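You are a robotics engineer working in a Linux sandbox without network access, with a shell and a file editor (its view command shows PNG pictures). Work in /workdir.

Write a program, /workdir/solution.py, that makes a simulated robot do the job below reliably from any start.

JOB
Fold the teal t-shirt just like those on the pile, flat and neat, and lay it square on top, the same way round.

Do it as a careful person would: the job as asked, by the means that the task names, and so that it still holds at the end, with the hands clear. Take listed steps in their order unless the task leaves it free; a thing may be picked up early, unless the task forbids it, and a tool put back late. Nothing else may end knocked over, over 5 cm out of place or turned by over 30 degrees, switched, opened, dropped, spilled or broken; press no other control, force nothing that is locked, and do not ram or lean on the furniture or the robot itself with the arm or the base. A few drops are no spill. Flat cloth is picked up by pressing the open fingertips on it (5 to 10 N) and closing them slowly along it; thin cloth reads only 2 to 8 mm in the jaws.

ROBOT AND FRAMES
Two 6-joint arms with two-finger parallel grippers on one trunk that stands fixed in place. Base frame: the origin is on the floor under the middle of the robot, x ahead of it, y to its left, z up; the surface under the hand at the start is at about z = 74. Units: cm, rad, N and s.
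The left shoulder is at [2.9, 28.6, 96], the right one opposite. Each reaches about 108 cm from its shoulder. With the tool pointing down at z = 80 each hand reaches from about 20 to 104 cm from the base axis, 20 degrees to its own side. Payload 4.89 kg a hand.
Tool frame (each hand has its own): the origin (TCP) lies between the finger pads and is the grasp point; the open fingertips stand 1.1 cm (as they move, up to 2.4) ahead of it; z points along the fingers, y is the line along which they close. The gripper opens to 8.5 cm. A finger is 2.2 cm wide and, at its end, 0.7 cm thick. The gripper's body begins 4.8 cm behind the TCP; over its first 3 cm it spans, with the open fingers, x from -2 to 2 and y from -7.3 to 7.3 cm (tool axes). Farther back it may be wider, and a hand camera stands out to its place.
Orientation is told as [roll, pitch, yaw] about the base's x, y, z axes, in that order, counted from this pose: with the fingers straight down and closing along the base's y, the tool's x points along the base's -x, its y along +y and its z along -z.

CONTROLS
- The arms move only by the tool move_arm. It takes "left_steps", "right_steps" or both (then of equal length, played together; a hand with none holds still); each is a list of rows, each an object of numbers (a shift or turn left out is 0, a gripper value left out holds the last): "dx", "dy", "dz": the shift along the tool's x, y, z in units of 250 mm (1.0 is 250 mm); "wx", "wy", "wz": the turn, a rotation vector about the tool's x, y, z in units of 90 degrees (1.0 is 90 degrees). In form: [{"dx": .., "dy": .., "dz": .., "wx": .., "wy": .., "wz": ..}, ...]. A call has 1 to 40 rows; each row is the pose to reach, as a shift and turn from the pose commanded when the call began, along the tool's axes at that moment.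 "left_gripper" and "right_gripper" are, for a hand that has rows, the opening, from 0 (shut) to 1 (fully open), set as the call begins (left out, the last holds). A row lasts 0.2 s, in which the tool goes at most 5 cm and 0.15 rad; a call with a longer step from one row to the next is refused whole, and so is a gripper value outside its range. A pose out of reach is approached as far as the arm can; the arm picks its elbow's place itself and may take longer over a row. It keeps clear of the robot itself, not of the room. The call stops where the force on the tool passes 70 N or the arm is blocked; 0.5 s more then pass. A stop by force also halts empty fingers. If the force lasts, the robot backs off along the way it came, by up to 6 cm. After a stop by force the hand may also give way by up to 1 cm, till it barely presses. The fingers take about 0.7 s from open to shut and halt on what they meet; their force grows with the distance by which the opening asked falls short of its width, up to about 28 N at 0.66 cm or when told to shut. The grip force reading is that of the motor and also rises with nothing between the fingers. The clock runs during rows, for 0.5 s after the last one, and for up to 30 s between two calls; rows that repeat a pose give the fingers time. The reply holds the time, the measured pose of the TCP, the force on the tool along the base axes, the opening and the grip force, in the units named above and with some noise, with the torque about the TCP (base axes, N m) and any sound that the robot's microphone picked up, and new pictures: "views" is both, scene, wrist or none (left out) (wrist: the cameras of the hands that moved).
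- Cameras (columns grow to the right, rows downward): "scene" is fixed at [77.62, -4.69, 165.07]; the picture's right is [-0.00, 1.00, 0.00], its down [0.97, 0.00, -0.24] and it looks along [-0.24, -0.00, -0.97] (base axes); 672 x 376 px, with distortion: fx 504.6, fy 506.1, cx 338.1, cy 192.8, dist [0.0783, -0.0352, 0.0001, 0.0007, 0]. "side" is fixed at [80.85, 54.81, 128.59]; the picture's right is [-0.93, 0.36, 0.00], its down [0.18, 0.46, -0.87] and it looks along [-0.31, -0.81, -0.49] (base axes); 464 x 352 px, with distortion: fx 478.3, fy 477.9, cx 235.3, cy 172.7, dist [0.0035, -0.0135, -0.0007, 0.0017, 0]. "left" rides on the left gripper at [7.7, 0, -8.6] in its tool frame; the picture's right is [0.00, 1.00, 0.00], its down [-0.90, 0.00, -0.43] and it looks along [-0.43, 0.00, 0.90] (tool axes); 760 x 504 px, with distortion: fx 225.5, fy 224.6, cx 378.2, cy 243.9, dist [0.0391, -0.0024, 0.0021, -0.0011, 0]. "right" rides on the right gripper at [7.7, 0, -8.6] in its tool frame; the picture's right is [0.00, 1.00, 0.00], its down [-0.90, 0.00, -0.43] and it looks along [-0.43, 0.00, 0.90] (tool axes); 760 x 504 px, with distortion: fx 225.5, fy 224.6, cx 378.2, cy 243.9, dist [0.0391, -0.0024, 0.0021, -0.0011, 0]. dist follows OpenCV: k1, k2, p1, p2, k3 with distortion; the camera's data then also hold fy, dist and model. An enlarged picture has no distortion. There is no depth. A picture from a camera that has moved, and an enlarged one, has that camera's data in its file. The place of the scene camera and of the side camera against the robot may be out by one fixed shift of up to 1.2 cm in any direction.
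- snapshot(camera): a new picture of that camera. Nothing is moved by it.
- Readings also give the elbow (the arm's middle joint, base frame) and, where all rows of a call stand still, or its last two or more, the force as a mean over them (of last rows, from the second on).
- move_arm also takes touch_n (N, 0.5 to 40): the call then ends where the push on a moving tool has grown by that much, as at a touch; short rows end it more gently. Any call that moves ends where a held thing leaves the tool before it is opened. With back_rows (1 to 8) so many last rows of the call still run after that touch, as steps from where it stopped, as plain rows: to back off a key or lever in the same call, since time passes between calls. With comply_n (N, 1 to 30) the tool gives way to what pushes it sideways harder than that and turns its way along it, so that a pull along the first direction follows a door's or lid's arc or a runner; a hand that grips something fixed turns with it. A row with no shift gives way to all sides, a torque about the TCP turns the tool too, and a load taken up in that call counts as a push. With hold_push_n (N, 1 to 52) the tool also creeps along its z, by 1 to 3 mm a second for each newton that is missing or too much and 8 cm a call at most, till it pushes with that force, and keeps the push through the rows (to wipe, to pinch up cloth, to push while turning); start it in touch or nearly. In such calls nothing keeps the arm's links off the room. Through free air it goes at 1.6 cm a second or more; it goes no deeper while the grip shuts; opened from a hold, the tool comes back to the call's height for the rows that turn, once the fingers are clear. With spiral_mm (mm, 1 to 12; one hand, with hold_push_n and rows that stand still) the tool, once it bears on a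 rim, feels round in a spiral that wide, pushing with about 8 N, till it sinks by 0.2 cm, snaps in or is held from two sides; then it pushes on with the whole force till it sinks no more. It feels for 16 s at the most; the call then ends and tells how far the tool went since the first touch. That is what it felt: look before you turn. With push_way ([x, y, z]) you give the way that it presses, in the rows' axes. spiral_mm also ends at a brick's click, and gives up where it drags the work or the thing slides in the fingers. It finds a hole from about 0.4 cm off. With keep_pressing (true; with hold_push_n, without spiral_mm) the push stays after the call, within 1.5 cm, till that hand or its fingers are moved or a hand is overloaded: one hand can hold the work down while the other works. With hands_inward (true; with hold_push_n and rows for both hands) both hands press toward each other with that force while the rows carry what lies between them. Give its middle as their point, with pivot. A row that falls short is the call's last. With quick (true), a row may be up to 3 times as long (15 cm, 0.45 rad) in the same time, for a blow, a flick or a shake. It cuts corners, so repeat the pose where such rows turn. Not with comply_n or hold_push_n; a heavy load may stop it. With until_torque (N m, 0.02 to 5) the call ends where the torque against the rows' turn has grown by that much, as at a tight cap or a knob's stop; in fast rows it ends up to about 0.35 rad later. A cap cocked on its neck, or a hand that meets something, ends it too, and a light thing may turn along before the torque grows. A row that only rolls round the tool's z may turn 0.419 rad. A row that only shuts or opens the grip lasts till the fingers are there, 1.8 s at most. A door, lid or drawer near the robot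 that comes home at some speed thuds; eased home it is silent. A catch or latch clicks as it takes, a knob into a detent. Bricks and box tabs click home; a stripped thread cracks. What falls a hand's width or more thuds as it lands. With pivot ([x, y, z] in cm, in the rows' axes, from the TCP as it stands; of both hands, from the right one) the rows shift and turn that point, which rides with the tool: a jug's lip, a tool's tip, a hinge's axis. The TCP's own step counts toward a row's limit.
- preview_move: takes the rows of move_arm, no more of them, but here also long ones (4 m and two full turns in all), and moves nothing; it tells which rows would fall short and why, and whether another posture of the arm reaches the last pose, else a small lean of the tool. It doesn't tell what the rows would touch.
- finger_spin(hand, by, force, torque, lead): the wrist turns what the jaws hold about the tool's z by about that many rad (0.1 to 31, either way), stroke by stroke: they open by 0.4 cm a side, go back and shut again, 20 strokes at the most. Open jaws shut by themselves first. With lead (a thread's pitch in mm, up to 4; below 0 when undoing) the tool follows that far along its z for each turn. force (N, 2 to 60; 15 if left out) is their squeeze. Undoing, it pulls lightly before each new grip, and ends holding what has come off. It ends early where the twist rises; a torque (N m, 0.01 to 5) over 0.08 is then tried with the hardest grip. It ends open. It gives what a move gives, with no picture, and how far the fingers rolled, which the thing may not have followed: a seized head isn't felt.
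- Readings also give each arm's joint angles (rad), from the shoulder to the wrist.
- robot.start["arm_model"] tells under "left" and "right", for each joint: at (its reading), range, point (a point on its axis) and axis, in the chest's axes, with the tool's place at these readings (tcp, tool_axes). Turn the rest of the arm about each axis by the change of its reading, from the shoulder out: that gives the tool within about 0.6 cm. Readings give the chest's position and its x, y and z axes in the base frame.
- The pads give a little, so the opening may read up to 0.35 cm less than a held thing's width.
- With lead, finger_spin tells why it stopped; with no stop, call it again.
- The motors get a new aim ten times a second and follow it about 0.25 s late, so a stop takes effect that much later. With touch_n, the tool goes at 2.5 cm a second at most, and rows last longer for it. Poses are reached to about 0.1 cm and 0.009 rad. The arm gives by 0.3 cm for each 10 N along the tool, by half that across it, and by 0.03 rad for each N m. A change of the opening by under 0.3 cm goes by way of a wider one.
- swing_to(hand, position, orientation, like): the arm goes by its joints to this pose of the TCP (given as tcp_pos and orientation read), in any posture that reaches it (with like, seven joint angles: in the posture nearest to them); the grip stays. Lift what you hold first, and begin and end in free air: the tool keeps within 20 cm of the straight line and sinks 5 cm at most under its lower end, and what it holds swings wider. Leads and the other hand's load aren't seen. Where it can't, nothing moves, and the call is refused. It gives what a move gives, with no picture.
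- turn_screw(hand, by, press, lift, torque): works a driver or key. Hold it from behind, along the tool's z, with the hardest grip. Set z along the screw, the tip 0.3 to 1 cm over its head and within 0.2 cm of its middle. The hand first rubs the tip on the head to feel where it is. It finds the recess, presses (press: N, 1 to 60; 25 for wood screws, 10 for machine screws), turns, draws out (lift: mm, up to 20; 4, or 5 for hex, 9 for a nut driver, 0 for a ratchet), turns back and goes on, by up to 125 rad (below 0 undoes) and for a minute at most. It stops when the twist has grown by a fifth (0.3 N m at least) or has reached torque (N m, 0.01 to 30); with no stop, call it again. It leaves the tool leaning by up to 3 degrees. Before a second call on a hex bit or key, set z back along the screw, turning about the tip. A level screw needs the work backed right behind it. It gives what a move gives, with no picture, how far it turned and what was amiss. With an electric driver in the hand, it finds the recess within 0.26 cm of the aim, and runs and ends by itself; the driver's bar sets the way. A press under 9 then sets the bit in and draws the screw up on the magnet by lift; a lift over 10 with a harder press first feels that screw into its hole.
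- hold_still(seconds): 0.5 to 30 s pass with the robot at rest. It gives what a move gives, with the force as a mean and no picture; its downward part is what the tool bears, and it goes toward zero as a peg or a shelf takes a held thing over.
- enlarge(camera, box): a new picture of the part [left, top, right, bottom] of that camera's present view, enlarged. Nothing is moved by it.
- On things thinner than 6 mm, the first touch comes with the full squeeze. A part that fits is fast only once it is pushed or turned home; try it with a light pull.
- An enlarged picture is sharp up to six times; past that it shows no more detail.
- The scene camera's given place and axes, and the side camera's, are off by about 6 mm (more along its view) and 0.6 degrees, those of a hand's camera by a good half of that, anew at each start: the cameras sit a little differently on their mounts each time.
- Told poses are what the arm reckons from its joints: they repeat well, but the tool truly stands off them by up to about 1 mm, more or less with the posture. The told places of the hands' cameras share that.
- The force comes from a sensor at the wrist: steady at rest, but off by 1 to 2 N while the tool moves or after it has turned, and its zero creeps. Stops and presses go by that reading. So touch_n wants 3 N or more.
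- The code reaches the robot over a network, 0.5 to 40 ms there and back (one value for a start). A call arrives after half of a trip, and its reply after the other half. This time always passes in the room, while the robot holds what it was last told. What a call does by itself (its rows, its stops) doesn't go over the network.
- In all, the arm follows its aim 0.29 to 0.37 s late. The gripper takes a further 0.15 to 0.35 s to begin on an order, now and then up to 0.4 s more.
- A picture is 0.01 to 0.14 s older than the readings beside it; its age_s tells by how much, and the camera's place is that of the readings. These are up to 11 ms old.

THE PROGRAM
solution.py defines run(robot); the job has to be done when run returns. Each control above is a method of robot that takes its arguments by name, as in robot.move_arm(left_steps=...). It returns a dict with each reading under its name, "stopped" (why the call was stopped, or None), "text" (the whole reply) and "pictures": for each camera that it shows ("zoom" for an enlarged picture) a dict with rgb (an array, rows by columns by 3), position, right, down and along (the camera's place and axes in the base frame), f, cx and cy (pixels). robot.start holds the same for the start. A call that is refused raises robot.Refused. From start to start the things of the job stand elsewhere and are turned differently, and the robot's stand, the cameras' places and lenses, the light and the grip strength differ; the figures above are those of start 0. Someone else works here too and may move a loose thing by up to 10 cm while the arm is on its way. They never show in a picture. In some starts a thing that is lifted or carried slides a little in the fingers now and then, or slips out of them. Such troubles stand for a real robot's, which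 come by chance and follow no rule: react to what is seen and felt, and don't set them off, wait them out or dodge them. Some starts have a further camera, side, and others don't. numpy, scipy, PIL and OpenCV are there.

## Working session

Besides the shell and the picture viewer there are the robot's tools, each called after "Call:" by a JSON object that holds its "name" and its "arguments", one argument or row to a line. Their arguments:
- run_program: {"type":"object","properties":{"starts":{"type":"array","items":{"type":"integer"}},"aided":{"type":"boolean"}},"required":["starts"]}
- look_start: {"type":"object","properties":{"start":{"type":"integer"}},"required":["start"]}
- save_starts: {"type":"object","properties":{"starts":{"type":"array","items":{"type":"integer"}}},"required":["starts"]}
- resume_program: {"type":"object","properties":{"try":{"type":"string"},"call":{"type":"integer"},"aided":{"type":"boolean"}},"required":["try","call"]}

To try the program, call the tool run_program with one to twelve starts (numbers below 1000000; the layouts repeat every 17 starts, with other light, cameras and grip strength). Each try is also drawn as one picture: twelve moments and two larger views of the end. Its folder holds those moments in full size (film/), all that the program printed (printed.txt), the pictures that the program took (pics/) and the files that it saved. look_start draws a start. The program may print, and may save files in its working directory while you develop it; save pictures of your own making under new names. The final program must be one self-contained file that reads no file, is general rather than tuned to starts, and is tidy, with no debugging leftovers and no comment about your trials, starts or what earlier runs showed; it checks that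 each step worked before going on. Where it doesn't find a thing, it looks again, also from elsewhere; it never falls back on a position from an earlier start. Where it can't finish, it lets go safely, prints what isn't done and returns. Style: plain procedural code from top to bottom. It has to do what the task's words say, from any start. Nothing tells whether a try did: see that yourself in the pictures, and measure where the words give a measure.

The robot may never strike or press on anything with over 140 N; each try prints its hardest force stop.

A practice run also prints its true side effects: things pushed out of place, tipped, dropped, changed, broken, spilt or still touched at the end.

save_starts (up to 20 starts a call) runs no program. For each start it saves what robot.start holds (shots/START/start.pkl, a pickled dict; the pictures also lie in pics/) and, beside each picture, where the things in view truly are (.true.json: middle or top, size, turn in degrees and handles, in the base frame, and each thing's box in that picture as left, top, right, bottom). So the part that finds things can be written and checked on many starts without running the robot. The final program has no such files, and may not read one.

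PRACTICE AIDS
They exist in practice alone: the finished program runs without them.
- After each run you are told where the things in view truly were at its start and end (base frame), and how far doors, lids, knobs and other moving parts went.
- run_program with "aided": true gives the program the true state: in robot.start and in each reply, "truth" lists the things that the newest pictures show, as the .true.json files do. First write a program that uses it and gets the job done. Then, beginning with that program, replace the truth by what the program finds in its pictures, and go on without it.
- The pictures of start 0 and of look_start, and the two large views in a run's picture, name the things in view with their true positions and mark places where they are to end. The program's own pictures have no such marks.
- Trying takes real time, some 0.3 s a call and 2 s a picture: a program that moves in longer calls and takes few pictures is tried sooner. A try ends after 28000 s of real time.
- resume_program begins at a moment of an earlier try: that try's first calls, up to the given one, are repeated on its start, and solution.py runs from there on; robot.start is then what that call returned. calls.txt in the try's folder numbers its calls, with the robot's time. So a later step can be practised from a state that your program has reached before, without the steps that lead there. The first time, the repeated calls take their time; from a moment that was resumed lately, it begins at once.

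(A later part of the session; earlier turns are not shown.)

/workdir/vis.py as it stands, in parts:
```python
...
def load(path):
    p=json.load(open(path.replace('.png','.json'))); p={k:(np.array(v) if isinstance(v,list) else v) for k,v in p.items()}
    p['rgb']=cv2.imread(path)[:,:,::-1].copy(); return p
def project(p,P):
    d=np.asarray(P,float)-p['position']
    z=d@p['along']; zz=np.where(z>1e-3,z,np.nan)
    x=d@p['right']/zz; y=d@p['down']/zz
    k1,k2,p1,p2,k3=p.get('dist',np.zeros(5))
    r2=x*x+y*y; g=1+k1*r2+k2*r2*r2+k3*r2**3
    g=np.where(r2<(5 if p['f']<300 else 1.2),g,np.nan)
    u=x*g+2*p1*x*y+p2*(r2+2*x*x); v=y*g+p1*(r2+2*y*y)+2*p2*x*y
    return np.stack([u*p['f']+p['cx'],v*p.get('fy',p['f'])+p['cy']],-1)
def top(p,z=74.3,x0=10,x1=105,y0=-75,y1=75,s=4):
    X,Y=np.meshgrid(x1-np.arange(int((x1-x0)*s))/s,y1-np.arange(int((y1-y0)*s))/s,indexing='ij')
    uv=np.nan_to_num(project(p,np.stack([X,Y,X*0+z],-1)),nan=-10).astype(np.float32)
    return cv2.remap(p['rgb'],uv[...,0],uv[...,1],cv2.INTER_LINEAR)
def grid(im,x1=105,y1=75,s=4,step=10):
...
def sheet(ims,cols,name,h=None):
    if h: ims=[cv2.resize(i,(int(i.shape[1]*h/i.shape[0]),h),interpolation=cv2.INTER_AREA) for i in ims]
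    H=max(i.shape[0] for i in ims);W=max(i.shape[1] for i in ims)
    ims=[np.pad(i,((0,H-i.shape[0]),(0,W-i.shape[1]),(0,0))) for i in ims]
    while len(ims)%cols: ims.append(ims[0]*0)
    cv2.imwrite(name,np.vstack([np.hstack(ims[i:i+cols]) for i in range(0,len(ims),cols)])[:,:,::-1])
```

Call:
{"name": "run_program", "arguments": {
  "starts": [0,1,2,3,4,5,6,7,9,10,11,12],
  "aided": true
}}

```text
start 0: the program ran to its end; ended at 36 s after 15 calls; force stops 0; side effects: none; picture: runs/006_start0/film.png
truly, at the start (base frame, cm): teal t-shirt middle [74.3, -4.2, 76.2], its own corners (two of the hem, then the upper outer ends) [[79.4, -3.5, 74.5], [77.6, -4.4, 74.2], [70.5, 1.5, 74.1], [82.7, -12.0, 74.1]], the middle of its top edge [69.5, -8.6, 74.2], 23% lying open; shirt basket middle [75.5, -49.2, 77.0], turned -93.0 degrees; folded teal t-shirt middle [74.4, 35.5, 77.1], turned -89.0 degrees; folded teal t-shirt middle [75.4, 35.9, 75.0], turned -91.0 degrees
truly, at the end (base frame, cm): teal t-shirt middle [40.9, -1.5, 75.3], its own corners (two of the hem, then the upper outer ends) [[32.7, -22.7, 75.3], [39.2, -22.2, 74.2], [56.2, 2.6, 74.2], [47.1, 6.4, 74.1]], the middle of its top edge [37.5, 17.2, 74.2], 46% lying open

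start 1: the program ran to its end; ended at 143 s after 64 calls; force stops 0; side effects: none; picture: runs/006_start1/film.png
truly, at the start (base frame, cm): teal t-shirt middle [69.3, 5.8, 76.2], its own corners (two of the hem, then the upper outer ends) [[74.4, 6.5, 74.5], [72.6, 5.6, 74.2], [65.5, 11.5, 74.1], [77.7, -2.0, 74.1]], the middle of its top edge [64.5, 1.4, 74.2], 23% lying open; shirt basket middle [72.2, -39.6, 77.0], turned -80.0 degrees; folded teal t-shirt middle [80.0, 44.5, 77.1], turned -68.0 degrees; folded teal t-shirt middle [80.8, 45.3, 75.0], turned -71.0 degrees
truly, at the end (base frame, cm): teal t-shirt middle [80.3, 44.2, 80.2], its own corners (two of the hem, then the upper outer ends) [[88.0, 47.7, 81.5], [84.1, 33.3, 76.6], [80.7, 42.9, 78.4], [83.2, 34.1, 74.5]], the middle of its top edge [83.9, 42.3, 78.3], 22% lying open; folded teal t-shirt middle [80.0, 44.5, 77.1], turned -68.0 degrees; folded teal t-shirt middle [80.8, 45.3, 75.0], turned -71.0 degrees

start 2: the program ran to its end; ended at 132 s after 63 calls; force stops 2, the hardest at 80 N; side effects: none; picture: runs/006_start2/film.png
truly, at the start (base frame, cm): teal t-shirt middle [69.3, 0.8, 76.2], its own corners (two of the hem, then the upper outer ends) [[74.4, 1.5, 74.5], [72.6, 0.6, 74.2], [65.5, 6.5, 74.1], [77.7, -7.0, 74.1]], the middle of its top edge [64.5, -3.6, 74.2], 23% lying open; folded teal t-shirt middle [61.9, 40.0, 77.1], turned -78.0 degrees; folded teal t-shirt middle [63.0, 41.2, 75.0], turned -81.0 degrees; shirt basket middle [74.1, -41.8, 77.0], turned -86.0 degrees
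truly, at the end (base frame, cm): teal t-shirt middle [63.2, 33.3, 79.4], its own corners (two of the hem, then the upper outer ends) [[51.3, 48.4, 78.1], [69.2, 34.9, 83.6], [69.8, 31.3, 77.1], [62.9, 30.6, 75.3]], the middle of its top edge [68.5, 27.4, 74.2], 26% lying open; folded teal t-shirt middle [61.9, 40.0, 77.1], turned -78.0 degrees; folded teal t-shirt middle [63.0, 41.2, 75.0], turned -81.0 degrees

start 3: the program ran to its end; ended at 37 s after 15 calls; force stops 0; side effects: none; picture: runs/006_start3/film.png
truly, at the start (base frame, cm): teal t-shirt middle [69.3, -4.2, 76.2], its own corners (two of the hem, then the upper outer ends) [[74.4, -3.5, 74.5], [72.6, -4.4, 74.2], [65.5, 1.5, 74.1], [77.7, -12.0, 74.1]], the middle of its top edge [64.5, -8.6, 74.2], 23% lying open; shirt basket middle [77.4, -48.0, 77.0], turned -110.0 degrees; folded teal t-shirt middle [72.1, 29.9, 77.1], turned -121.0 degrees; folded teal t-shirt middle [73.0, 30.2, 75.0], turned -124.0 degrees
truly, at the end (base frame, cm): teal t-shirt middle [37.7, 1.1, 74.7], its own corners (two of the hem, then the upper outer ends) [[46.9, -11.9, 74.2], [36.1, -25.7, 75.1], [52.9, 1.5, 75.2], [44.3, 20.5, 74.1]], the middle of its top edge [34.2, 18.3, 74.7], 53% lying open

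start 4: the program ran to its end; ended at 37 s after 15 calls; force stops 0; side effects: none; picture: runs/006_start4/film.png
truly, at the start (base frame, cm): teal t-shirt middle [74.3, 5.8, 76.2], its own corners (two of the hem, then the upper outer ends) [[79.4, 6.5, 74.5], [77.6, 5.6, 74.2], [70.5, 11.5, 74.1], [82.7, -2.0, 74.1]], the middle of its top edge [69.5, 1.4, 74.2], 23% lying open; folded teal t-shirt middle [76.2, 45.7, 77.1], turned -98.0 degrees; folded teal t-shirt middle [77.2, 45.3, 75.0], turned -100.0 degrees
truly, at the end (base frame, cm): teal t-shirt middle [41.5, -0.7, 75.3], its own corners (two of the hem, then the upper outer ends) [[31.8, -22.5, 75.3], [43.3, -21.8, 74.2], [56.9, 6.0, 74.1], [47.0, 8.2, 74.1]], the middle of its top edge [37.8, 14.3, 74.2], 46% lying open

start 5: the program ran to its end; ended at 155 s after 63 calls; force stops 0; side effects: none; picture: runs/006_start5/film.png
truly, at the start (base frame, cm): teal t-shirt middle [69.3, 5.8, 76.2], its own corners (two of the hem, then the upper outer ends) [[74.4, 6.5, 74.5], [72.6, 5.6, 74.2], [65.5, 11.5, 74.1], [77.7, -2.0, 74.1]], the middle of its top edge [64.5, 1.4, 74.2], 23% lying open; folded teal t-shirt middle [68.2, 44.6, 77.1], turned -87.0 degrees; folded teal t-shirt middle [69.3, 45.2, 75.0], turned -89.0 degrees
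truly, at the end (base frame, cm): teal t-shirt middle [68.4, 46.3, 80.2], its own corners (two of the hem, then the upper outer ends) [[65.4, 43.9, 79.7], [66.8, 43.5, 78.5], [72.2, 40.7, 80.0], [77.6, 43.0, 79.8]], the middle of its top edge [78.9, 49.0, 82.0], 25% lying open; folded teal t-shirt middle [68.2, 44.6, 77.1], turned -87.0 degrees; folded teal t-shirt middle [69.3, 45.2, 75.0], turned -89.0 degrees

start 6: the program ran to its end; ended at 41 s after 15 calls; force stops 0; side effects: none; picture: runs/006_start6/film.png
truly, at the start (base frame, cm): teal t-shirt middle [69.3, 5.8, 76.2], its own corners (two of the hem, then the upper outer ends) [[74.4, 6.5, 74.5], [72.6, 5.6, 74.2], [65.5, 11.5, 74.1], [77.7, -2.0, 74.1]], the middle of its top edge [64.5, 1.4, 74.2], 23% lying open; folded teal t-shirt middle [63.2, 35.1, 77.1], turned -81.0 degrees; folded teal t-shirt middle [64.3, 36.3, 75.0], turned -83.0 degrees; shirt basket middle [74.6, -36.7, 77.0], turned -66.0 degrees
truly, at the end (base frame, cm): teal t-shirt middle [40.8, -0.1, 74.8], its own corners (two of the hem, then the upper outer ends) [[53.8, -13.7, 74.2], [34.4, -25.4, 74.3], [55.1, -0.3, 74.9], [47.5, 16.7, 74.1]], the middle of its top edge [37.1, 17.8, 75.3], 54% lying open

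start 7: the program ran to its end; ended at 147 s after 63 calls; force stops 0; side effects: none; picture: runs/006_start7/film.png
truly, at the start (base frame, cm): teal t-shirt middle [74.3, 5.8, 76.2], its own corners (two of the hem, then the upper outer ends) [[79.4, 6.5, 74.5], [77.6, 5.6, 74.2], [70.5, 11.5, 74.1], [82.7, -2.0, 74.1]], the middle of its top edge [69.5, 1.4, 74.2], 23% lying open; folded teal t-shirt middle [66.6, 40.9, 77.1], turned -114.0 degrees; folded teal t-shirt middle [67.5, 41.3, 75.0], turned -117.0 degrees; shirt basket middle [74.9, -41.3, 77.0], turned -82.0 degrees
truly, at the end (base frame, cm): teal t-shirt middle [67.1, 40.5, 79.7], its own corners (two of the hem, then the upper outer ends) [[62.8, 38.7, 79.1], [60.9, 36.5, 79.9], [63.3, 45.7, 79.8], [67.3, 29.2, 74.5]], the middle of its top edge [69.5, 34.6, 81.1], 24% lying open; folded teal t-shirt middle [66.9, 42.3, 77.1], turned -113.0 degrees; folded teal t-shirt middle [67.5, 41.5, 75.0], turned -117.0 degrees

start 9: the program ran to its end; ended at 124 s after 62 calls; force stops 0; side effects: none; picture: runs/006_start9/film.png
truly, at the start (base frame, cm): teal t-shirt middle [69.3, 5.8, 76.2], its own corners (two of the hem, then the upper outer ends) [[74.4, 6.5, 74.5], [72.6, 5.6, 74.2], [65.5, 11.5, 74.1], [77.7, -2.0, 74.1]], the middle of its top edge [64.5, 1.4, 74.2], 23% lying open; folded teal t-shirt middle [77.8, 37.1, 77.1], turned -110.0 degrees; shirt basket middle [72.6, -37.9, 77.0], turned -70.0 degrees; folded teal t-shirt middle [78.7, 37.4, 75.0], turned -113.0 degrees
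truly, at the end (base frame, cm): teal t-shirt middle [56.3, -16.6, 76.0], its own corners (two of the hem, then the upper outer ends) [[66.6, -5.2, 74.3], [68.0, -21.2, 74.2], [40.9, -15.4, 75.6], [61.0, -18.2, 74.1]], the middle of its top edge [50.6, -21.1, 74.2], 29% lying open; folded teal t-shirt middle [77.8, 37.1, 77.1], turned -110.0 degrees; folded teal t-shirt middle [78.7, 37.4, 75.0], turned -113.0 degrees

start 10: the program ran to its end; ended at 37 s after 15 calls; force stops 0; side effects: none; picture: runs/006_start10/film.png
truly, at the start (base frame, cm): teal t-shirt middle [69.3, 5.8, 76.2], its own corners (two of the hem, then the upper outer ends) [[74.4, 6.5, 74.5], [72.6, 5.6, 74.2], [65.5, 11.5, 74.1], [77.7, -2.0, 74.1]], the middle of its top edge [64.5, 1.4, 74.2], 23% lying open; folded teal t-shirt middle [62.8, 37.4, 77.1], turned -61.0 degrees; folded teal t-shirt middle [63.4, 37.8, 75.0], turned -64.0 degrees; shirt basket middle [71.9, -41.5, 77.0], turned -106.0 degrees
truly, at the end (base frame, cm): teal t-shirt middle [40.3, -0.8, 74.8], its own corners (two of the hem, then the upper outer ends) [[51.3, -13.6, 74.2], [34.5, -26.5, 75.0], [54.2, -0.6, 75.2], [49.3, 11.4, 75.6]], the middle of its top edge [37.6, 17.2, 74.2], 50% lying open

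start 11: the program ran to its end; ended at 42 s after 15 calls; force stops 0; side effects: none; picture: runs/006_start11/film.png
truly, at the start (base frame, cm): teal t-shirt middle [69.3, 5.8, 76.2], its own corners (two of the hem, then the upper outer ends) [[74.4, 6.5, 74.5], [72.6, 5.6, 74.2], [65.5, 11.5, 74.1], [77.7, -2.0, 74.1]], the middle of its top edge [64.5, 1.4, 74.2], 23% lying open; folded teal t-shirt middle [63.7, 39.5, 77.1], turned -67.0 degrees; folded teal t-shirt middle [64.5, 40.2, 75.0], turned -69.0 degrees; shirt basket middle [76.3, -37.9, 77.0], turned -100.0 degrees
truly, at the end (base frame, cm): teal t-shirt middle [37.6, 0.0, 75.1], its own corners (two of the hem, then the upper outer ends) [[50.1, -12.7, 74.2], [32.9, -23.3, 74.3], [49.5, -2.4, 75.3], [46.4, 16.1, 74.6]], the middle of its top edge [34.9, 15.6, 75.2], 48% lying open

start 12: the program ran to its end; ended at 35 s after 15 calls; force stops 0; side effects: none; picture: runs/006_start12/film.png
truly, at the start (base frame, cm): teal t-shirt middle [69.3, 0.8, 76.2], its own corners (two of the hem, then the upper outer ends) [[74.4, 1.5, 74.5], [72.6, 0.6, 74.2], [65.5, 6.5, 74.1], [77.7, -7.0, 74.1]], the middle of its top edge [64.5, -3.6, 74.2], 23% lying open; folded teal t-shirt middle [70.5, 28.4, 77.1], turned -73.0 degrees; folded teal t-shirt middle [71.5, 29.5, 75.0], turned -75.0 degrees
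truly, at the end (base frame, cm): teal t-shirt middle [41.0, -1.6, 75.3], its own corners (two of the hem, then the upper outer ends) [[32.9, -23.2, 76.7], [37.6, -20.0, 74.2], [57.1, 2.9, 75.0], [48.2, 7.4, 74.1]], the middle of its top edge [37.6, 14.8, 74.1], 43% lying open
```

```bash
cd /workdir; cat > story.py <<'E'
import sys,glob,os
from vis import *
def merged(d,n,kw):
    fs=[f'{d}/pics/{n}_{h}.png' for h in ('left','right')]
    ps=[load(f) for f in fs if os.path.exists(f)]
    ps=[p for p in ps if p['position'][2]>105 and abs(p['position'][1])<20] or ps
    ims=[top(p,**kw) for p in ps]
    if len(ims)==1: return ims[0]
    a,b=ims; da=a.astype(int).sum(2)<170
    a=a.copy(); a[da]=b[da]; return a
def looks(d):
    out=[]
    for n in sorted({os.path.basename(f)[:3] for f in glob.glob(d+'/pics/*_left.png')+glob.glob(d+'/pics/*_right.png')})[1:]:
        for h in ('left','right'):
            f=f'{d}/pics/{n}_{h}.png'
            if os.path.exists(f):
                p=load(f)
                if p['position'][2]>108 and abs(abs(p['position'][1])-15)<1.5 and p['position'][0]>33 and abs(p['right'][1])>0.99: out.append(n); break
    return out
if __name__=='__main__':
    run=sys.argv[1]; rows=[]; sc=float(sys.argv[3]) if len(sys.argv)>3 else 4
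    sl=eval('slice('+sys.argv[4]+')') if len(sys.argv)>4 else slice(None)
    for s in sys.argv[2].split(','):
        d=f'runs/{run}_start{s}'; ims=[]
        for n in looks(d)[sl]:
            im=grid(merged(d,n,dict(x0=18,x1=80,y0=-31,y1=31,s=sc)),80,31,sc); cv2.putText(im,f'{s}:{n}',(20,30),0,0.6,(0,0,0),2); ims.append(im)
        rows.append(ims)
    m=max(map(len,rows)); k=max(1,int(1900/(62*sc))//m)
    sheet([r[i] if i<len(r) else rows[0][0]*0 for r in rows for i in range(m)],m*k,'tmp/a.png')
E
python3 story.py 006 0,1,2,3,4,5,6,7,9,10,11,12 5 1,3; cp tmp/a.png tmp/b.png; python3 story.py 006 1,2,5,7,9 4.3 2,9
```

```text
(no output)
```

View /workdir/tmp/b.png

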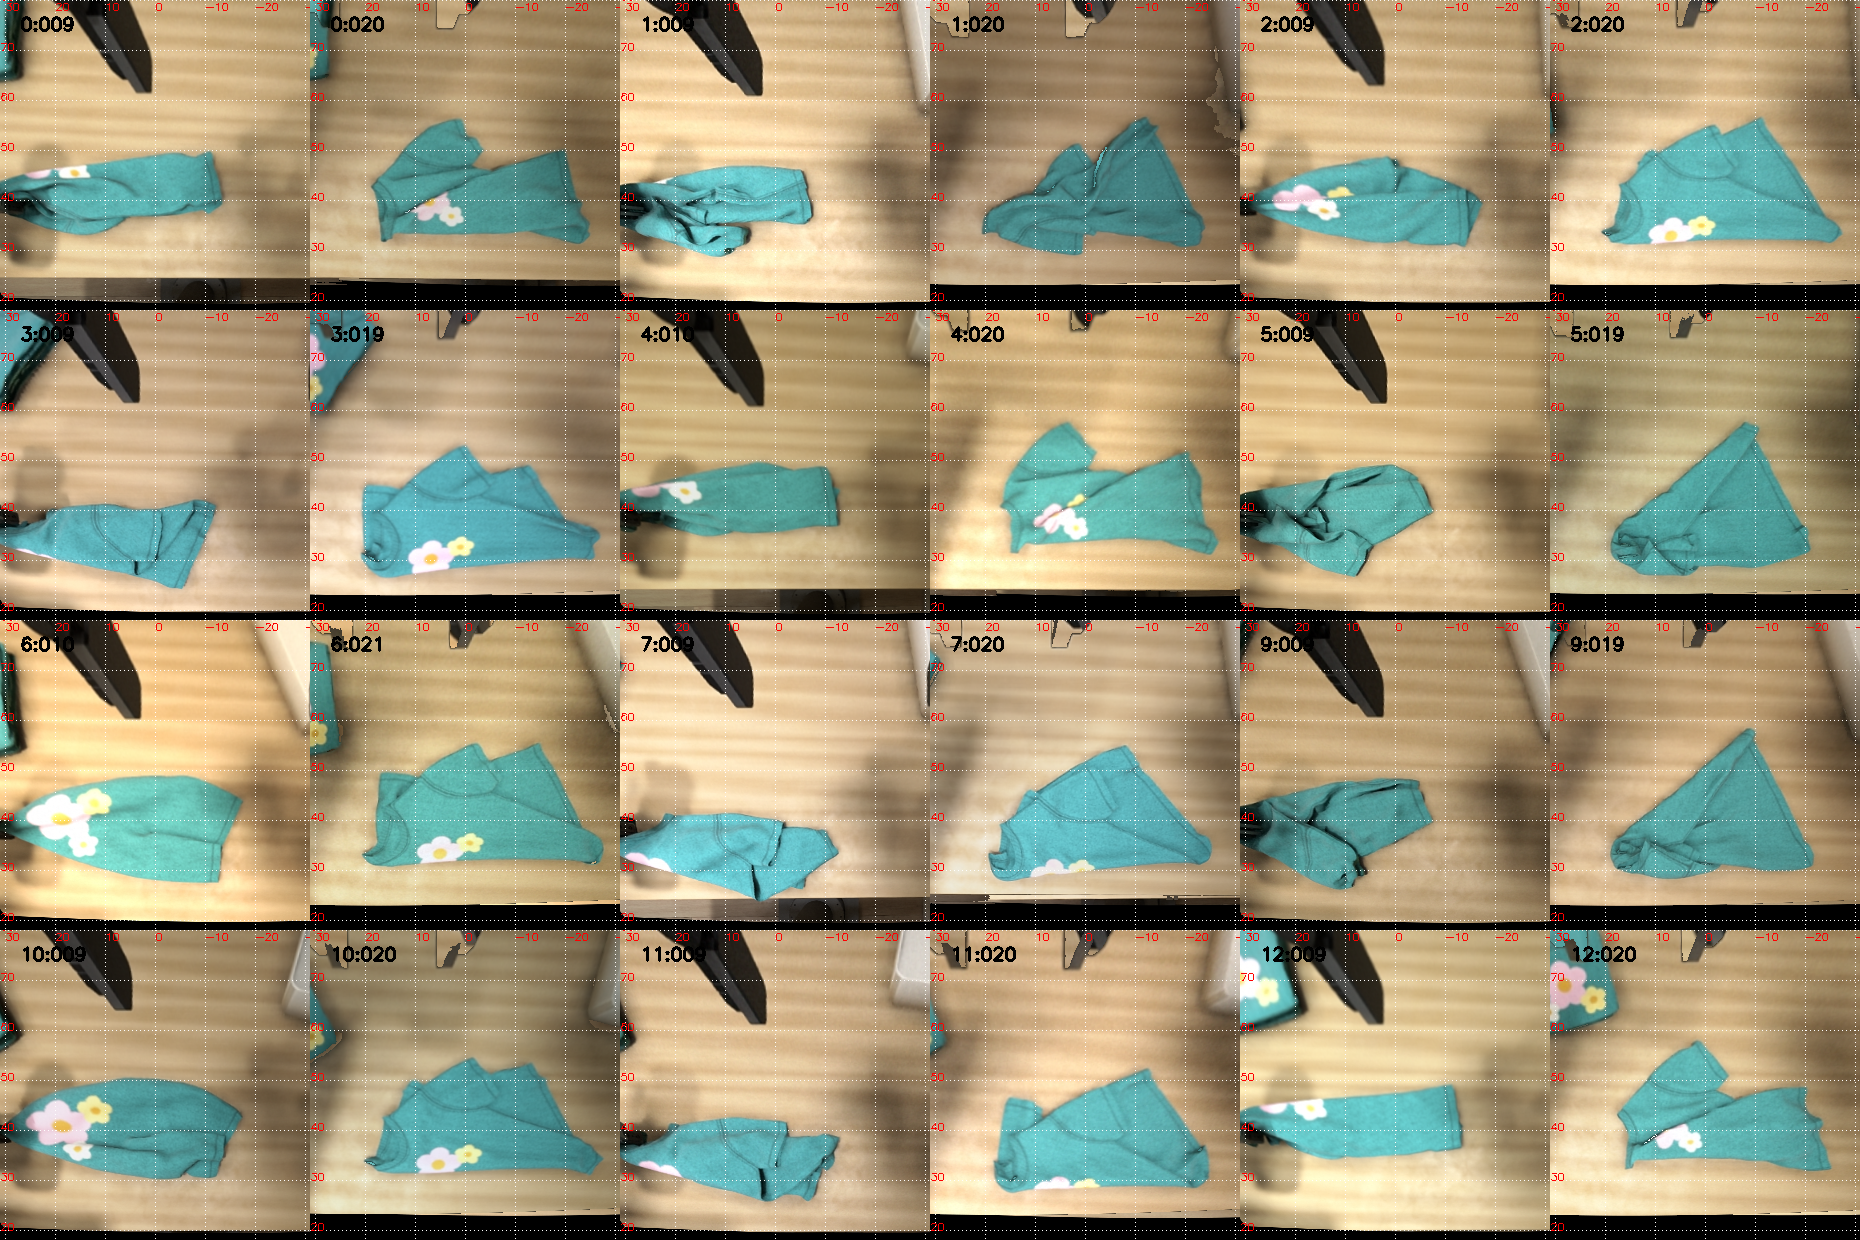

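View /workdir/tmp/a.png

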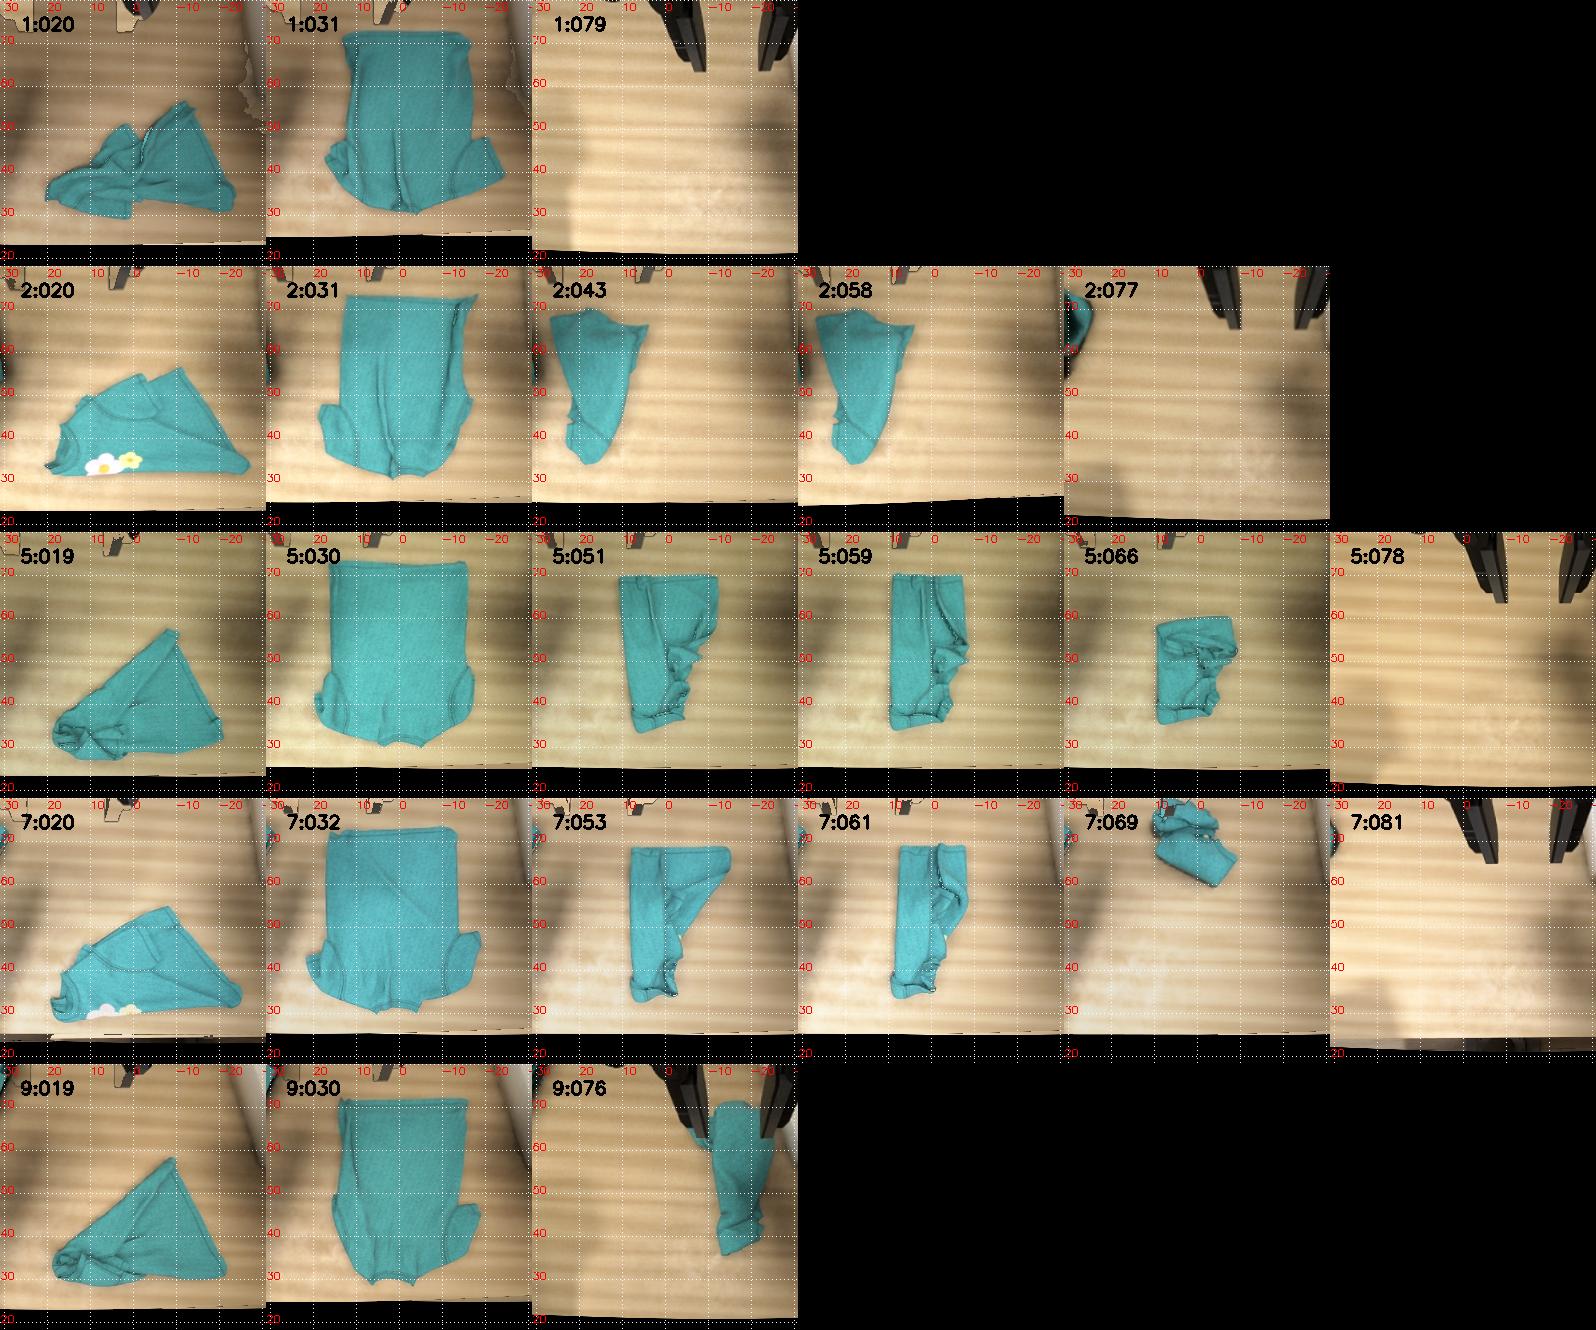

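```bash
cd /workdir; ls -l --time-style=full-iso runs/006_start5/ runs/006_start0 | cut -c30-; for s in 1 5 9; do echo == $s; sed -n '/--- hem/,/--- sides/p' runs/006_start$s/log.txt | cut -c1-260; done
```

```text
272 1970-01-01 00:00:00.000000000 +0000 calls.txt
096 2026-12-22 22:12:19.463661128 +0000 film
561 1970-01-01 00:00:00.000000000 +0000 film.png
431 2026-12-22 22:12:02.519660754 +0000 log.txt
096 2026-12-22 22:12:02.472094950 +0000 pics
  0 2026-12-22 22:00:23.995074714 +0000 printed.txt
478 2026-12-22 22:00:23.453421916 +0000 solution.py



206 1970-01-01 00:00:00.000000000 +0000 calls.txt
096 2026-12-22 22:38:29.703727358 +0000 film
268 1970-01-01 00:00:00.000000000 +0000 film.png
318 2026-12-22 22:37:51.248021390 +0000 log.txt
096 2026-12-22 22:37:52.604766250 +0000 pics
  0 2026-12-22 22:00:27.305370181 +0000 printed.txt
478 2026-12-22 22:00:26.724134486 +0000 solution.py
== 1
--- hem
t=43.5 real 12  ('left', [54.42, -11.61, 77.39], [3.1, -0.7, -1.8], 3.48, 0.0) ('right', [34.37, -20.23, 77.53], [0.5, -0.4, -0.5], 3.52, 0.0)
t=44.4 real 11  ('left', [54.44, -11.6, 76.64], [2.6, 0.0, 4.7], 3.52, 1.7) ('right', [34.36, -20.16, 76.6], [0.4, 0.0, 8.2], 3.56, 1.7)
t=45.9 real 34  ('left', [54.37, -11.68, 76.75], [1.5, -0.4, 7.6], 0.24, 30.5) ('right', [34.49, -20.16, 76.71], [0.9, 1.9, 14.0], 0.52, 30.5)
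t=50.0 real 70  ('left', [39.96, 12.97, 120.31], [3.0, -4.1, -2.8], 0.24, 30.8) ('right', [40.0, -12.88, 120.42], [-1.4, 5.6, 0.8], 0.48, 31.1)
t=51.2 real 15 stopped in row 1 (left hand): the force on the tool changed by as much ('left', [39.81, 13.34, 120.32], [-1.0, -5.4, 0.9], 0.24, 30.4) ('right', [39.99, -13.31, 120.52], [-0.1, 4.8, -0.8], 0.52, 30.7)
TRUE [39.2, -2.0, 98.5] [[39.9, 13.3, 117.8], [40.3, -13.2, 117.7], [34.7, -19.8, 86.2], [32.8, 11.8, 84.7]] [36.9, -0.5, 79.8] 0.14 120.0 [[31.7, 12.1, 86.0], [33.9, -20.0, 86.9], [40.1, -17.5, 85.1], [40.1, 14.1, 117.5]]
t=55.7 real 67  ('left', [71.15, 13.58, 76.8], [-2.7, -6.7, 1.9], 0.24, 30.8) ('right', [71.14, -13.47, 76.8], [-1.2, 6.7, 4.4], 0.48, 30.3)
t=57.8 real 23  ('left', [71.16, 13.64, 76.88], [-2.5, -0.6, 2.6], 3.6, 0.0) ('right', [71.18, -13.5, 76.9], [0.2, 1.0, 2.7], 3.56, 0.0)
t=60.6 real 14  ('left', [52.12, 15.28, 116.04], [-2.0, 0.1, 0.9], 3.56, 0.1) ('right', [51.98, -15.25, 115.94], [1.6, -1.3, -1.2], 3.48, 0.1)
TRUE [51.1, -1.9, 74.6] [[71.4, 13.5, 75.0], [70.5, -13.2, 74.1], [39.0, -23.2, 74.4], [43.2, 17.3, 74.1]] [32.4, -1.7, 77.4] 0.82 78.0 [[33.6, 8.4, 75.5], [39.9, -24.0, 74.4], [72.6, -12.8, 74.9], [71.4, 13.5, 75.0]]
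--- shoulders
t=64.2 real 9  ('left', [36.47, 16.16, 77.5], [0.1, -0.5, 0.0], 3.56, 0.1) ('right', [38.01, -18.96, 77.42], [-0.7, 0.5, 1.0], 3.48, 0.0)
t=65.1 real 13  ('left', [36.43, 16.19, 76.36], [0.0, 0.3, 1.5], 3.52, 0.1) ('right', [38.14, -18.94, 76.45], [-0.6, -0.6, 8.3], 3.56, 0.6)
t=66.6 real 21  ('left', [36.43, 16.21, 76.43], [-0.9, 0.8, 6.6], 0.0, 22.1) ('right', [38.19, -18.95, 76.57], [2.6, 1.4, 12.1], 0.28, 30.7)
t=69.7 real 45  ('left', [60.13, 16.26, 117.42], [-0.5, -0.5, -0.7], 0.0, 22.1) ('right', [60.02, -16.31, 117.32], [-0.3, 0.6, -0.2], 0.28, 30.7)
t=72.0 real 26  ('left', [60.08, 20.28, 117.45], [0.1, -0.2, 0.5], 0.0, 22.7) ('right', [59.96, -20.32, 117.38], [-0.2, -0.4, -0.4], 0.28, 31.3)
TRUE [59.7, -17.4, 91.1] [[63.8, -4.6, 75.2], [59.6, -19.8, 80.6], [60.1, -24.2, 114.9], [54.7, -20.5, 74.4]] [53.9, -24.6, 98.3] 0.18 116.8 [[51.2, -13.1, 81.7], [53.6, -26.8, 93.5], [69.9, -16.0, 76.0], [63.8, -4.6, 75.2]]
t=76.5 real 73  ('left', [33.84, 20.17, 76.89], [1.6, -0.4, 2.4], 0.0, 21.8) ('right', [33.83, -19.95, 76.72], [1.1, -0.9, 0.5], 0.28, 30.8)
t=78.0 real 13  ('left', [33.84, 20.16, 76.88], [2.1, -0.5, 3.1], 3.52, 0.0) ('right', [33.81, -19.94, 76.77], [1.0, -0.8, 2.1], 3.52, 0.0)
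t=78.9 real 8  left hand out of reach, approached as far as the arm can: row 1 (row 1: the arm would meet the robot's body; short by 2.4 cm and 0.0 rad) right hand out of reach, approached as far as the arm can: row 1 (row 1: the arm would meet the robot's bod
TRUE [54.9, -16.8, 76.0] [[57.5, -5.4, 75.0], [68.7, -23.2, 74.2], [34.5, -23.8, 74.7], [56.6, -22.7, 74.1]] [51.8, -24.7, 74.2] 0.32 80.3 [[33.7, -18.4, 75.6], [35.0, -24.8, 74.4], [68.6, -23.9, 74.8], [60.2, -6.8, 74.6]]
--- sides
== 5
--- hem
t=43.7 real 15  ('left', [54.16, -10.15, 77.37], [8.1, 9.6, -2.4], 3.48, 0.1) ('right', [35.45, -18.29, 77.4], [-0.3, 0.5, 0.9], 3.48, 0.0)
t=44.6 real 18  ('left', [54.16, -10.16, 76.65], [7.9, 10.4, 6.7], 3.51, 1.3) ('right', [35.45, -18.24, 76.5], [0.8, 0.5, 5.8], 3.51, 0.9)
t=46.5 real 35  ('left', [54.21, -10.14, 76.74], [5.1, 12.9, 15.8], 0.24, 22.6) ('right', [35.39, -18.23, 76.69], [-0.9, 0.6, 3.0], 0.41, 22.0)
t=50.6 real 70  ('left', [39.96, 12.91, 120.36], [6.8, 2.9, -2.6], 0.19, 22.5) ('right', [39.96, -12.72, 120.43], [-2.1, 7.6, 0.1], 0.41, 22.6)
t=51.8 real 23 stopped in row 1 (left hand): the force on the tool changed by as much ('left', [39.94, 13.33, 120.35], [-0.6, -1.7, 0.5], 0.19, 22.6) ('right', [39.98, -13.19, 120.47], [0.3, 1.8, 0.1], 0.41, 22.7)
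TRUE [39.6, -0.8, 98.0] [[39.9, 14.8, 118.7], [40.1, -15.1, 118.4], [45.3, -17.9, 86.7], [40.2, 17.2, 83.6]] [39.3, -1.8, 79.1] 0.13 120.0 [[35.0, 14.5, 82.5], [38.8, -16.6, 114.5], [46.1, -18.9, 88.4], [41.0, 17.8, 84.9]]
t=56.4 real 62  ('left', [71.22, 12.99, 76.85], [-2.7, -0.1, 0.5], 0.19, 23.2) ('right', [71.07, -12.96, 76.57], [0.1, 0.8, 0.5], 0.41, 22.7)
t=57.9 real 24  ('left', [71.32, 13.07, 76.97], [-1.1, 0.8, 2.2], 3.59, 0.1) ('right', [71.08, -12.98, 76.62], [0.3, -0.3, 3.5], 3.59, 0.1)
t=61.4 real 19  ('left', [52.0, 15.05, 116.1], [-3.9, -4.6, 1.6], 3.51, 0.0) ('right', [51.96, -15.06, 115.88], [2.0, -2.9, 0.0], 3.48, 0.0)
TRUE [51.0, 0.3, 74.6] [[72.3, 15.5, 74.9], [72.3, -13.3, 74.5], [45.6, -16.5, 74.1], [41.1, 18.8, 74.1]] [31.6, -0.5, 74.2] 0.86 77.7 [[36.0, 17.3, 76.6], [36.6, -15.0, 74.3], [72.6, -14.8, 75.1], [72.6, 16.2, 74.3]]
--- shoulders
t=65.0 real 10  ('left', [38.02, 16.95, 77.45], [-0.2, 0.5, 0.5], 3.51, 0.0) ('right', [39.1, -17.27, 77.32], [0.9, -0.7, -0.2], 3.48, 0.1)
t=65.9 real 11  ('left', [38.06, 16.94, 76.59], [0.1, 0.3, 8.9], 3.56, 0.5) ('right', [39.15, -17.29, 76.39], [0.5, -1.1, 8.6], 3.56, 0.6)
t=71.6 real 124  ('left', [38.16, 16.95, 76.68], [2.4, 0.4, 13.8], 0.57, 5.1) ('right', [39.27, -17.25, 76.56], [2.8, 1.0, 11.0], 0.16, 23.3)
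t=74.7 real 40  ('left', [60.01, 16.03, 117.48], [-0.3, 0.0, -0.1], 0.49, 3.1) ('right', [59.98, -16.05, 117.2], [0.0, -0.6, -0.6], 0.16, 22.6)
t=77.0 real 37  ('left', [60.05, 20.07, 117.48], [-0.1, -1.1, -0.5], 0.49, 3.3) ('right', [59.99, -20.05, 117.25], [0.1, 1.6, -0.5], 0.16, 22.9)
TRUE [60.3, 0.9, 102.6] [[63.5, 15.5, 82.0], [62.4, -12.3, 80.7], [61.3, -20.8, 109.5], [60.2, 23.6, 113.3]] [56.9, 0.1, 111.2] 0.16 116.5 [[57.4, 21.0, 111.0], [57.2, -19.0, 105.7], [62.0, -20.4, 109.5], [61.1, 23.3, 112.0]]
t=81.6 real 68  ('left', [33.99, 19.69, 76.83], [1.6, -1.3, 0.9], 0.49, 3.5) ('right', [33.79, -19.56, 76.67], [0.5, 0.0, -0.9], 0.16, 22.4)
t=82.9 real 13  ('left', [33.97, 19.68, 76.81], [1.2, -1.5, 3.0], 3.56, 0.1) ('right', [33.79, -19.55, 76.77], [1.0, -0.5, 1.4], 3.56, 0.1)
t=83.8 real 12  left hand out of reach, approached as far as the arm can: row 1 (row 1: the arm would meet the robot's body; short by 1.8 cm and 0.0 rad) right hand out of reach, approached as far as the arm can: row 1 (row 1: the arm would meet the robot's bo
TRUE [47.7, 1.0, 74.7] [[68.3, 16.6, 74.5], [69.4, -12.4, 74.9], [38.9, -22.2, 74.4], [36.7, 23.5, 74.3]] [38.7, -0.2, 74.2] 0.82 77.5 [[34.0, 21.8, 74.8], [37.0, -21.0, 74.7], [69.5, -13.5, 74.8], [68.6, 17.6, 74.2]]
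--- sides
== 9
--- hem
t=40.5 real 9  ('left', [55.51, -7.75, 77.39], [1.5, -1.3, -2.9], 3.52, 0.0) ('right', [33.18, -18.77, 77.4], [2.7, 2.0, 2.4], 3.52, 0.0)
t=41.4 real 12  ('left', [55.55, -7.76, 76.52], [1.5, -0.9, 1.7], 3.55, 0.2) ('right', [33.16, -18.72, 76.47], [2.5, 1.3, 10.2], 3.55, 1.2)
t=47.0 real 118  ('left', [55.53, -7.82, 76.63], [0.5, -0.9, 5.3], 0.45, 31.5) ('right', [33.33, -18.69, 76.61], [5.7, 3.9, 13.2], 0.48, 8.2)
t=51.1 real 83  ('left', [40.03, 12.95, 120.44], [1.2, -3.2, -2.0], 0.45, 32.3) ('right', [40.03, -12.98, 120.41], [-0.3, 2.5, 0.5], 0.45, 7.2)
t=52.3 real 20 stopped in row 1 (right hand): the force on the tool changed by as muc ('left', [39.99, 13.33, 120.46], [-0.4, -4.5, -0.5], 0.45, 31.8) ('right', [40.06, -13.43, 120.37], [0.6, 5.0, -0.1], 0.48, 7.9)
TRUE [37.8, 1.2, 99.9] [[41.9, 13.4, 118.4], [42.1, -13.7, 117.5], [42.4, -11.2, 87.2], [32.4, 14.7, 87.6]] [35.6, 2.3, 80.8] 0.15 120.4 [[31.3, 15.1, 88.8], [37.1, -14.0, 85.1], [42.0, -14.2, 118.2], [41.9, 13.4, 118.4]]
t=56.8 real 72  ('left', [70.99, 13.19, 76.84], [-2.3, -3.3, 5.2], 0.45, 31.9) ('right', [70.94, -13.03, 76.87], [0.6, 3.3, 3.8], 0.45, 8.1)
t=59.1 real 37  ('left', [70.94, 13.12, 76.96], [-0.5, -0.1, 0.5], 3.55, 0.1) ('right', [70.93, -12.94, 76.93], [1.4, -0.6, -0.5], 3.55, 0.0)
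t=62.0 real 13  ('left', [51.98, 15.24, 115.92], [0.3, -0.1, -0.6], 3.55, 0.1) ('right', [51.92, -15.12, 115.95], [0.9, 0.2, 0.5], 3.55, 0.0)
TRUE [50.4, 0.9, 74.6] [[72.4, 14.2, 74.8], [71.8, -14.1, 74.2], [42.3, -12.4, 74.1], [46.9, 10.0, 74.1]] [30.4, 1.8, 74.2] 0.78 77.0 [[32.5, 10.7, 74.4], [36.5, -14.4, 74.7], [71.6, -15.2, 74.3], [72.4, 14.2, 74.8]]
--- shoulders
t=65.5 real 9  ('left', [38.96, 18.8, 77.47], [0.5, -0.4, -2.0], 3.55, 0.0) ('right', [37.47, -15.71, 77.44], [-2.0, -3.2, -1.4], 3.55, 0.0)
t=66.5 real 8  ('left', [38.96, 18.79, 76.32], [0.2, -0.4, 1.1], 3.55, 0.0) ('right', [37.51, -15.65, 76.47], [-2.8, -3.0, 4.4], 3.55, 0.4)
t=68.0 real 22  ('left', [38.93, 18.82, 76.38], [-0.9, 0.3, 4.1], 0.0, 23.1) ('right', [37.54, -15.69, 76.55], [-1.7, -2.7, 7.9], 0.29, 31.4)
t=71.1 real 45  ('left', [60.02, 16.2, 117.27], [0.9, -0.9, -2.6], 0.0, 22.9) ('right', [59.93, -16.09, 117.34], [-2.4, -2.5, -2.5], 0.26, 32.3)
t=73.4 real 24  ('left', [60.05, 20.23, 117.35], [-0.1, 0.4, 0.0], 0.0, 22.4) ('right', [59.94, -20.12, 117.39], [-0.3, 0.6, -1.0], 0.26, 31.5)
TRUE [60.2, -16.9, 91.8] [[67.2, -5.2, 74.3], [58.1, -26.8, 81.5], [60.5, -17.7, 110.8], [59.2, -17.9, 75.2]] [57.2, -20.8, 98.9] 0.17 116.6 [[52.5, -13.2, 81.3], [58.5, -27.8, 81.7], [67.7, -17.8, 75.8], [66.6, -4.3, 74.2]]
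t=77.8 real 75  ('left', [33.78, 19.86, 76.76], [0.1, 1.0, 0.3], 0.0, 23.0) ('right', [33.72, -19.66, 76.84], [0.6, 1.2, 0.5], 0.26, 31.8)
t=79.3 real 25  ('left', [33.78, 19.87, 76.84], [0.0, 0.5, 2.6], 3.52, 0.1) ('right', [33.7, -19.66, 76.86], [0.0, 1.2, 2.7], 3.55, 0.0)
t=80.2 real 16  left hand out of reach, approached as far as the arm can: row 1 (row 1: the arm would meet the robot's body; short by 2.1 cm and 0.0 rad) right hand out of reach, approached as far as the arm can: row 1 (row 1: the arm would meet the robot's bo
TRUE [56.0, -17.0, 76.0] [[66.6, -5.3, 74.3], [68.0, -21.2, 74.2], [39.5, -17.0, 75.6], [61.0, -18.2, 74.1]] [50.5, -21.3, 74.2] 0.3 80.2 [[33.7, -17.6, 74.8], [40.2, -23.4, 74.3], [69.4, -22.9, 76.6], [65.9, -4.3, 74.2]]
--- sides
```

```bash
cd /workdir; python3 - <<'E'
import cv2,glob,numpy as np
from vis import *
ims=[]
for s in (1,2,5,7,9):
    z=sorted(glob.glob(f'runs/006_start{s}/pics/*zoom*.png'))
    ims+=[cv2.imread(f)[:,:,::-1] for f in z[:2]]
sheet(ims,4,'tmp/a.png',h=320)
E
```

```text
(no output)
```

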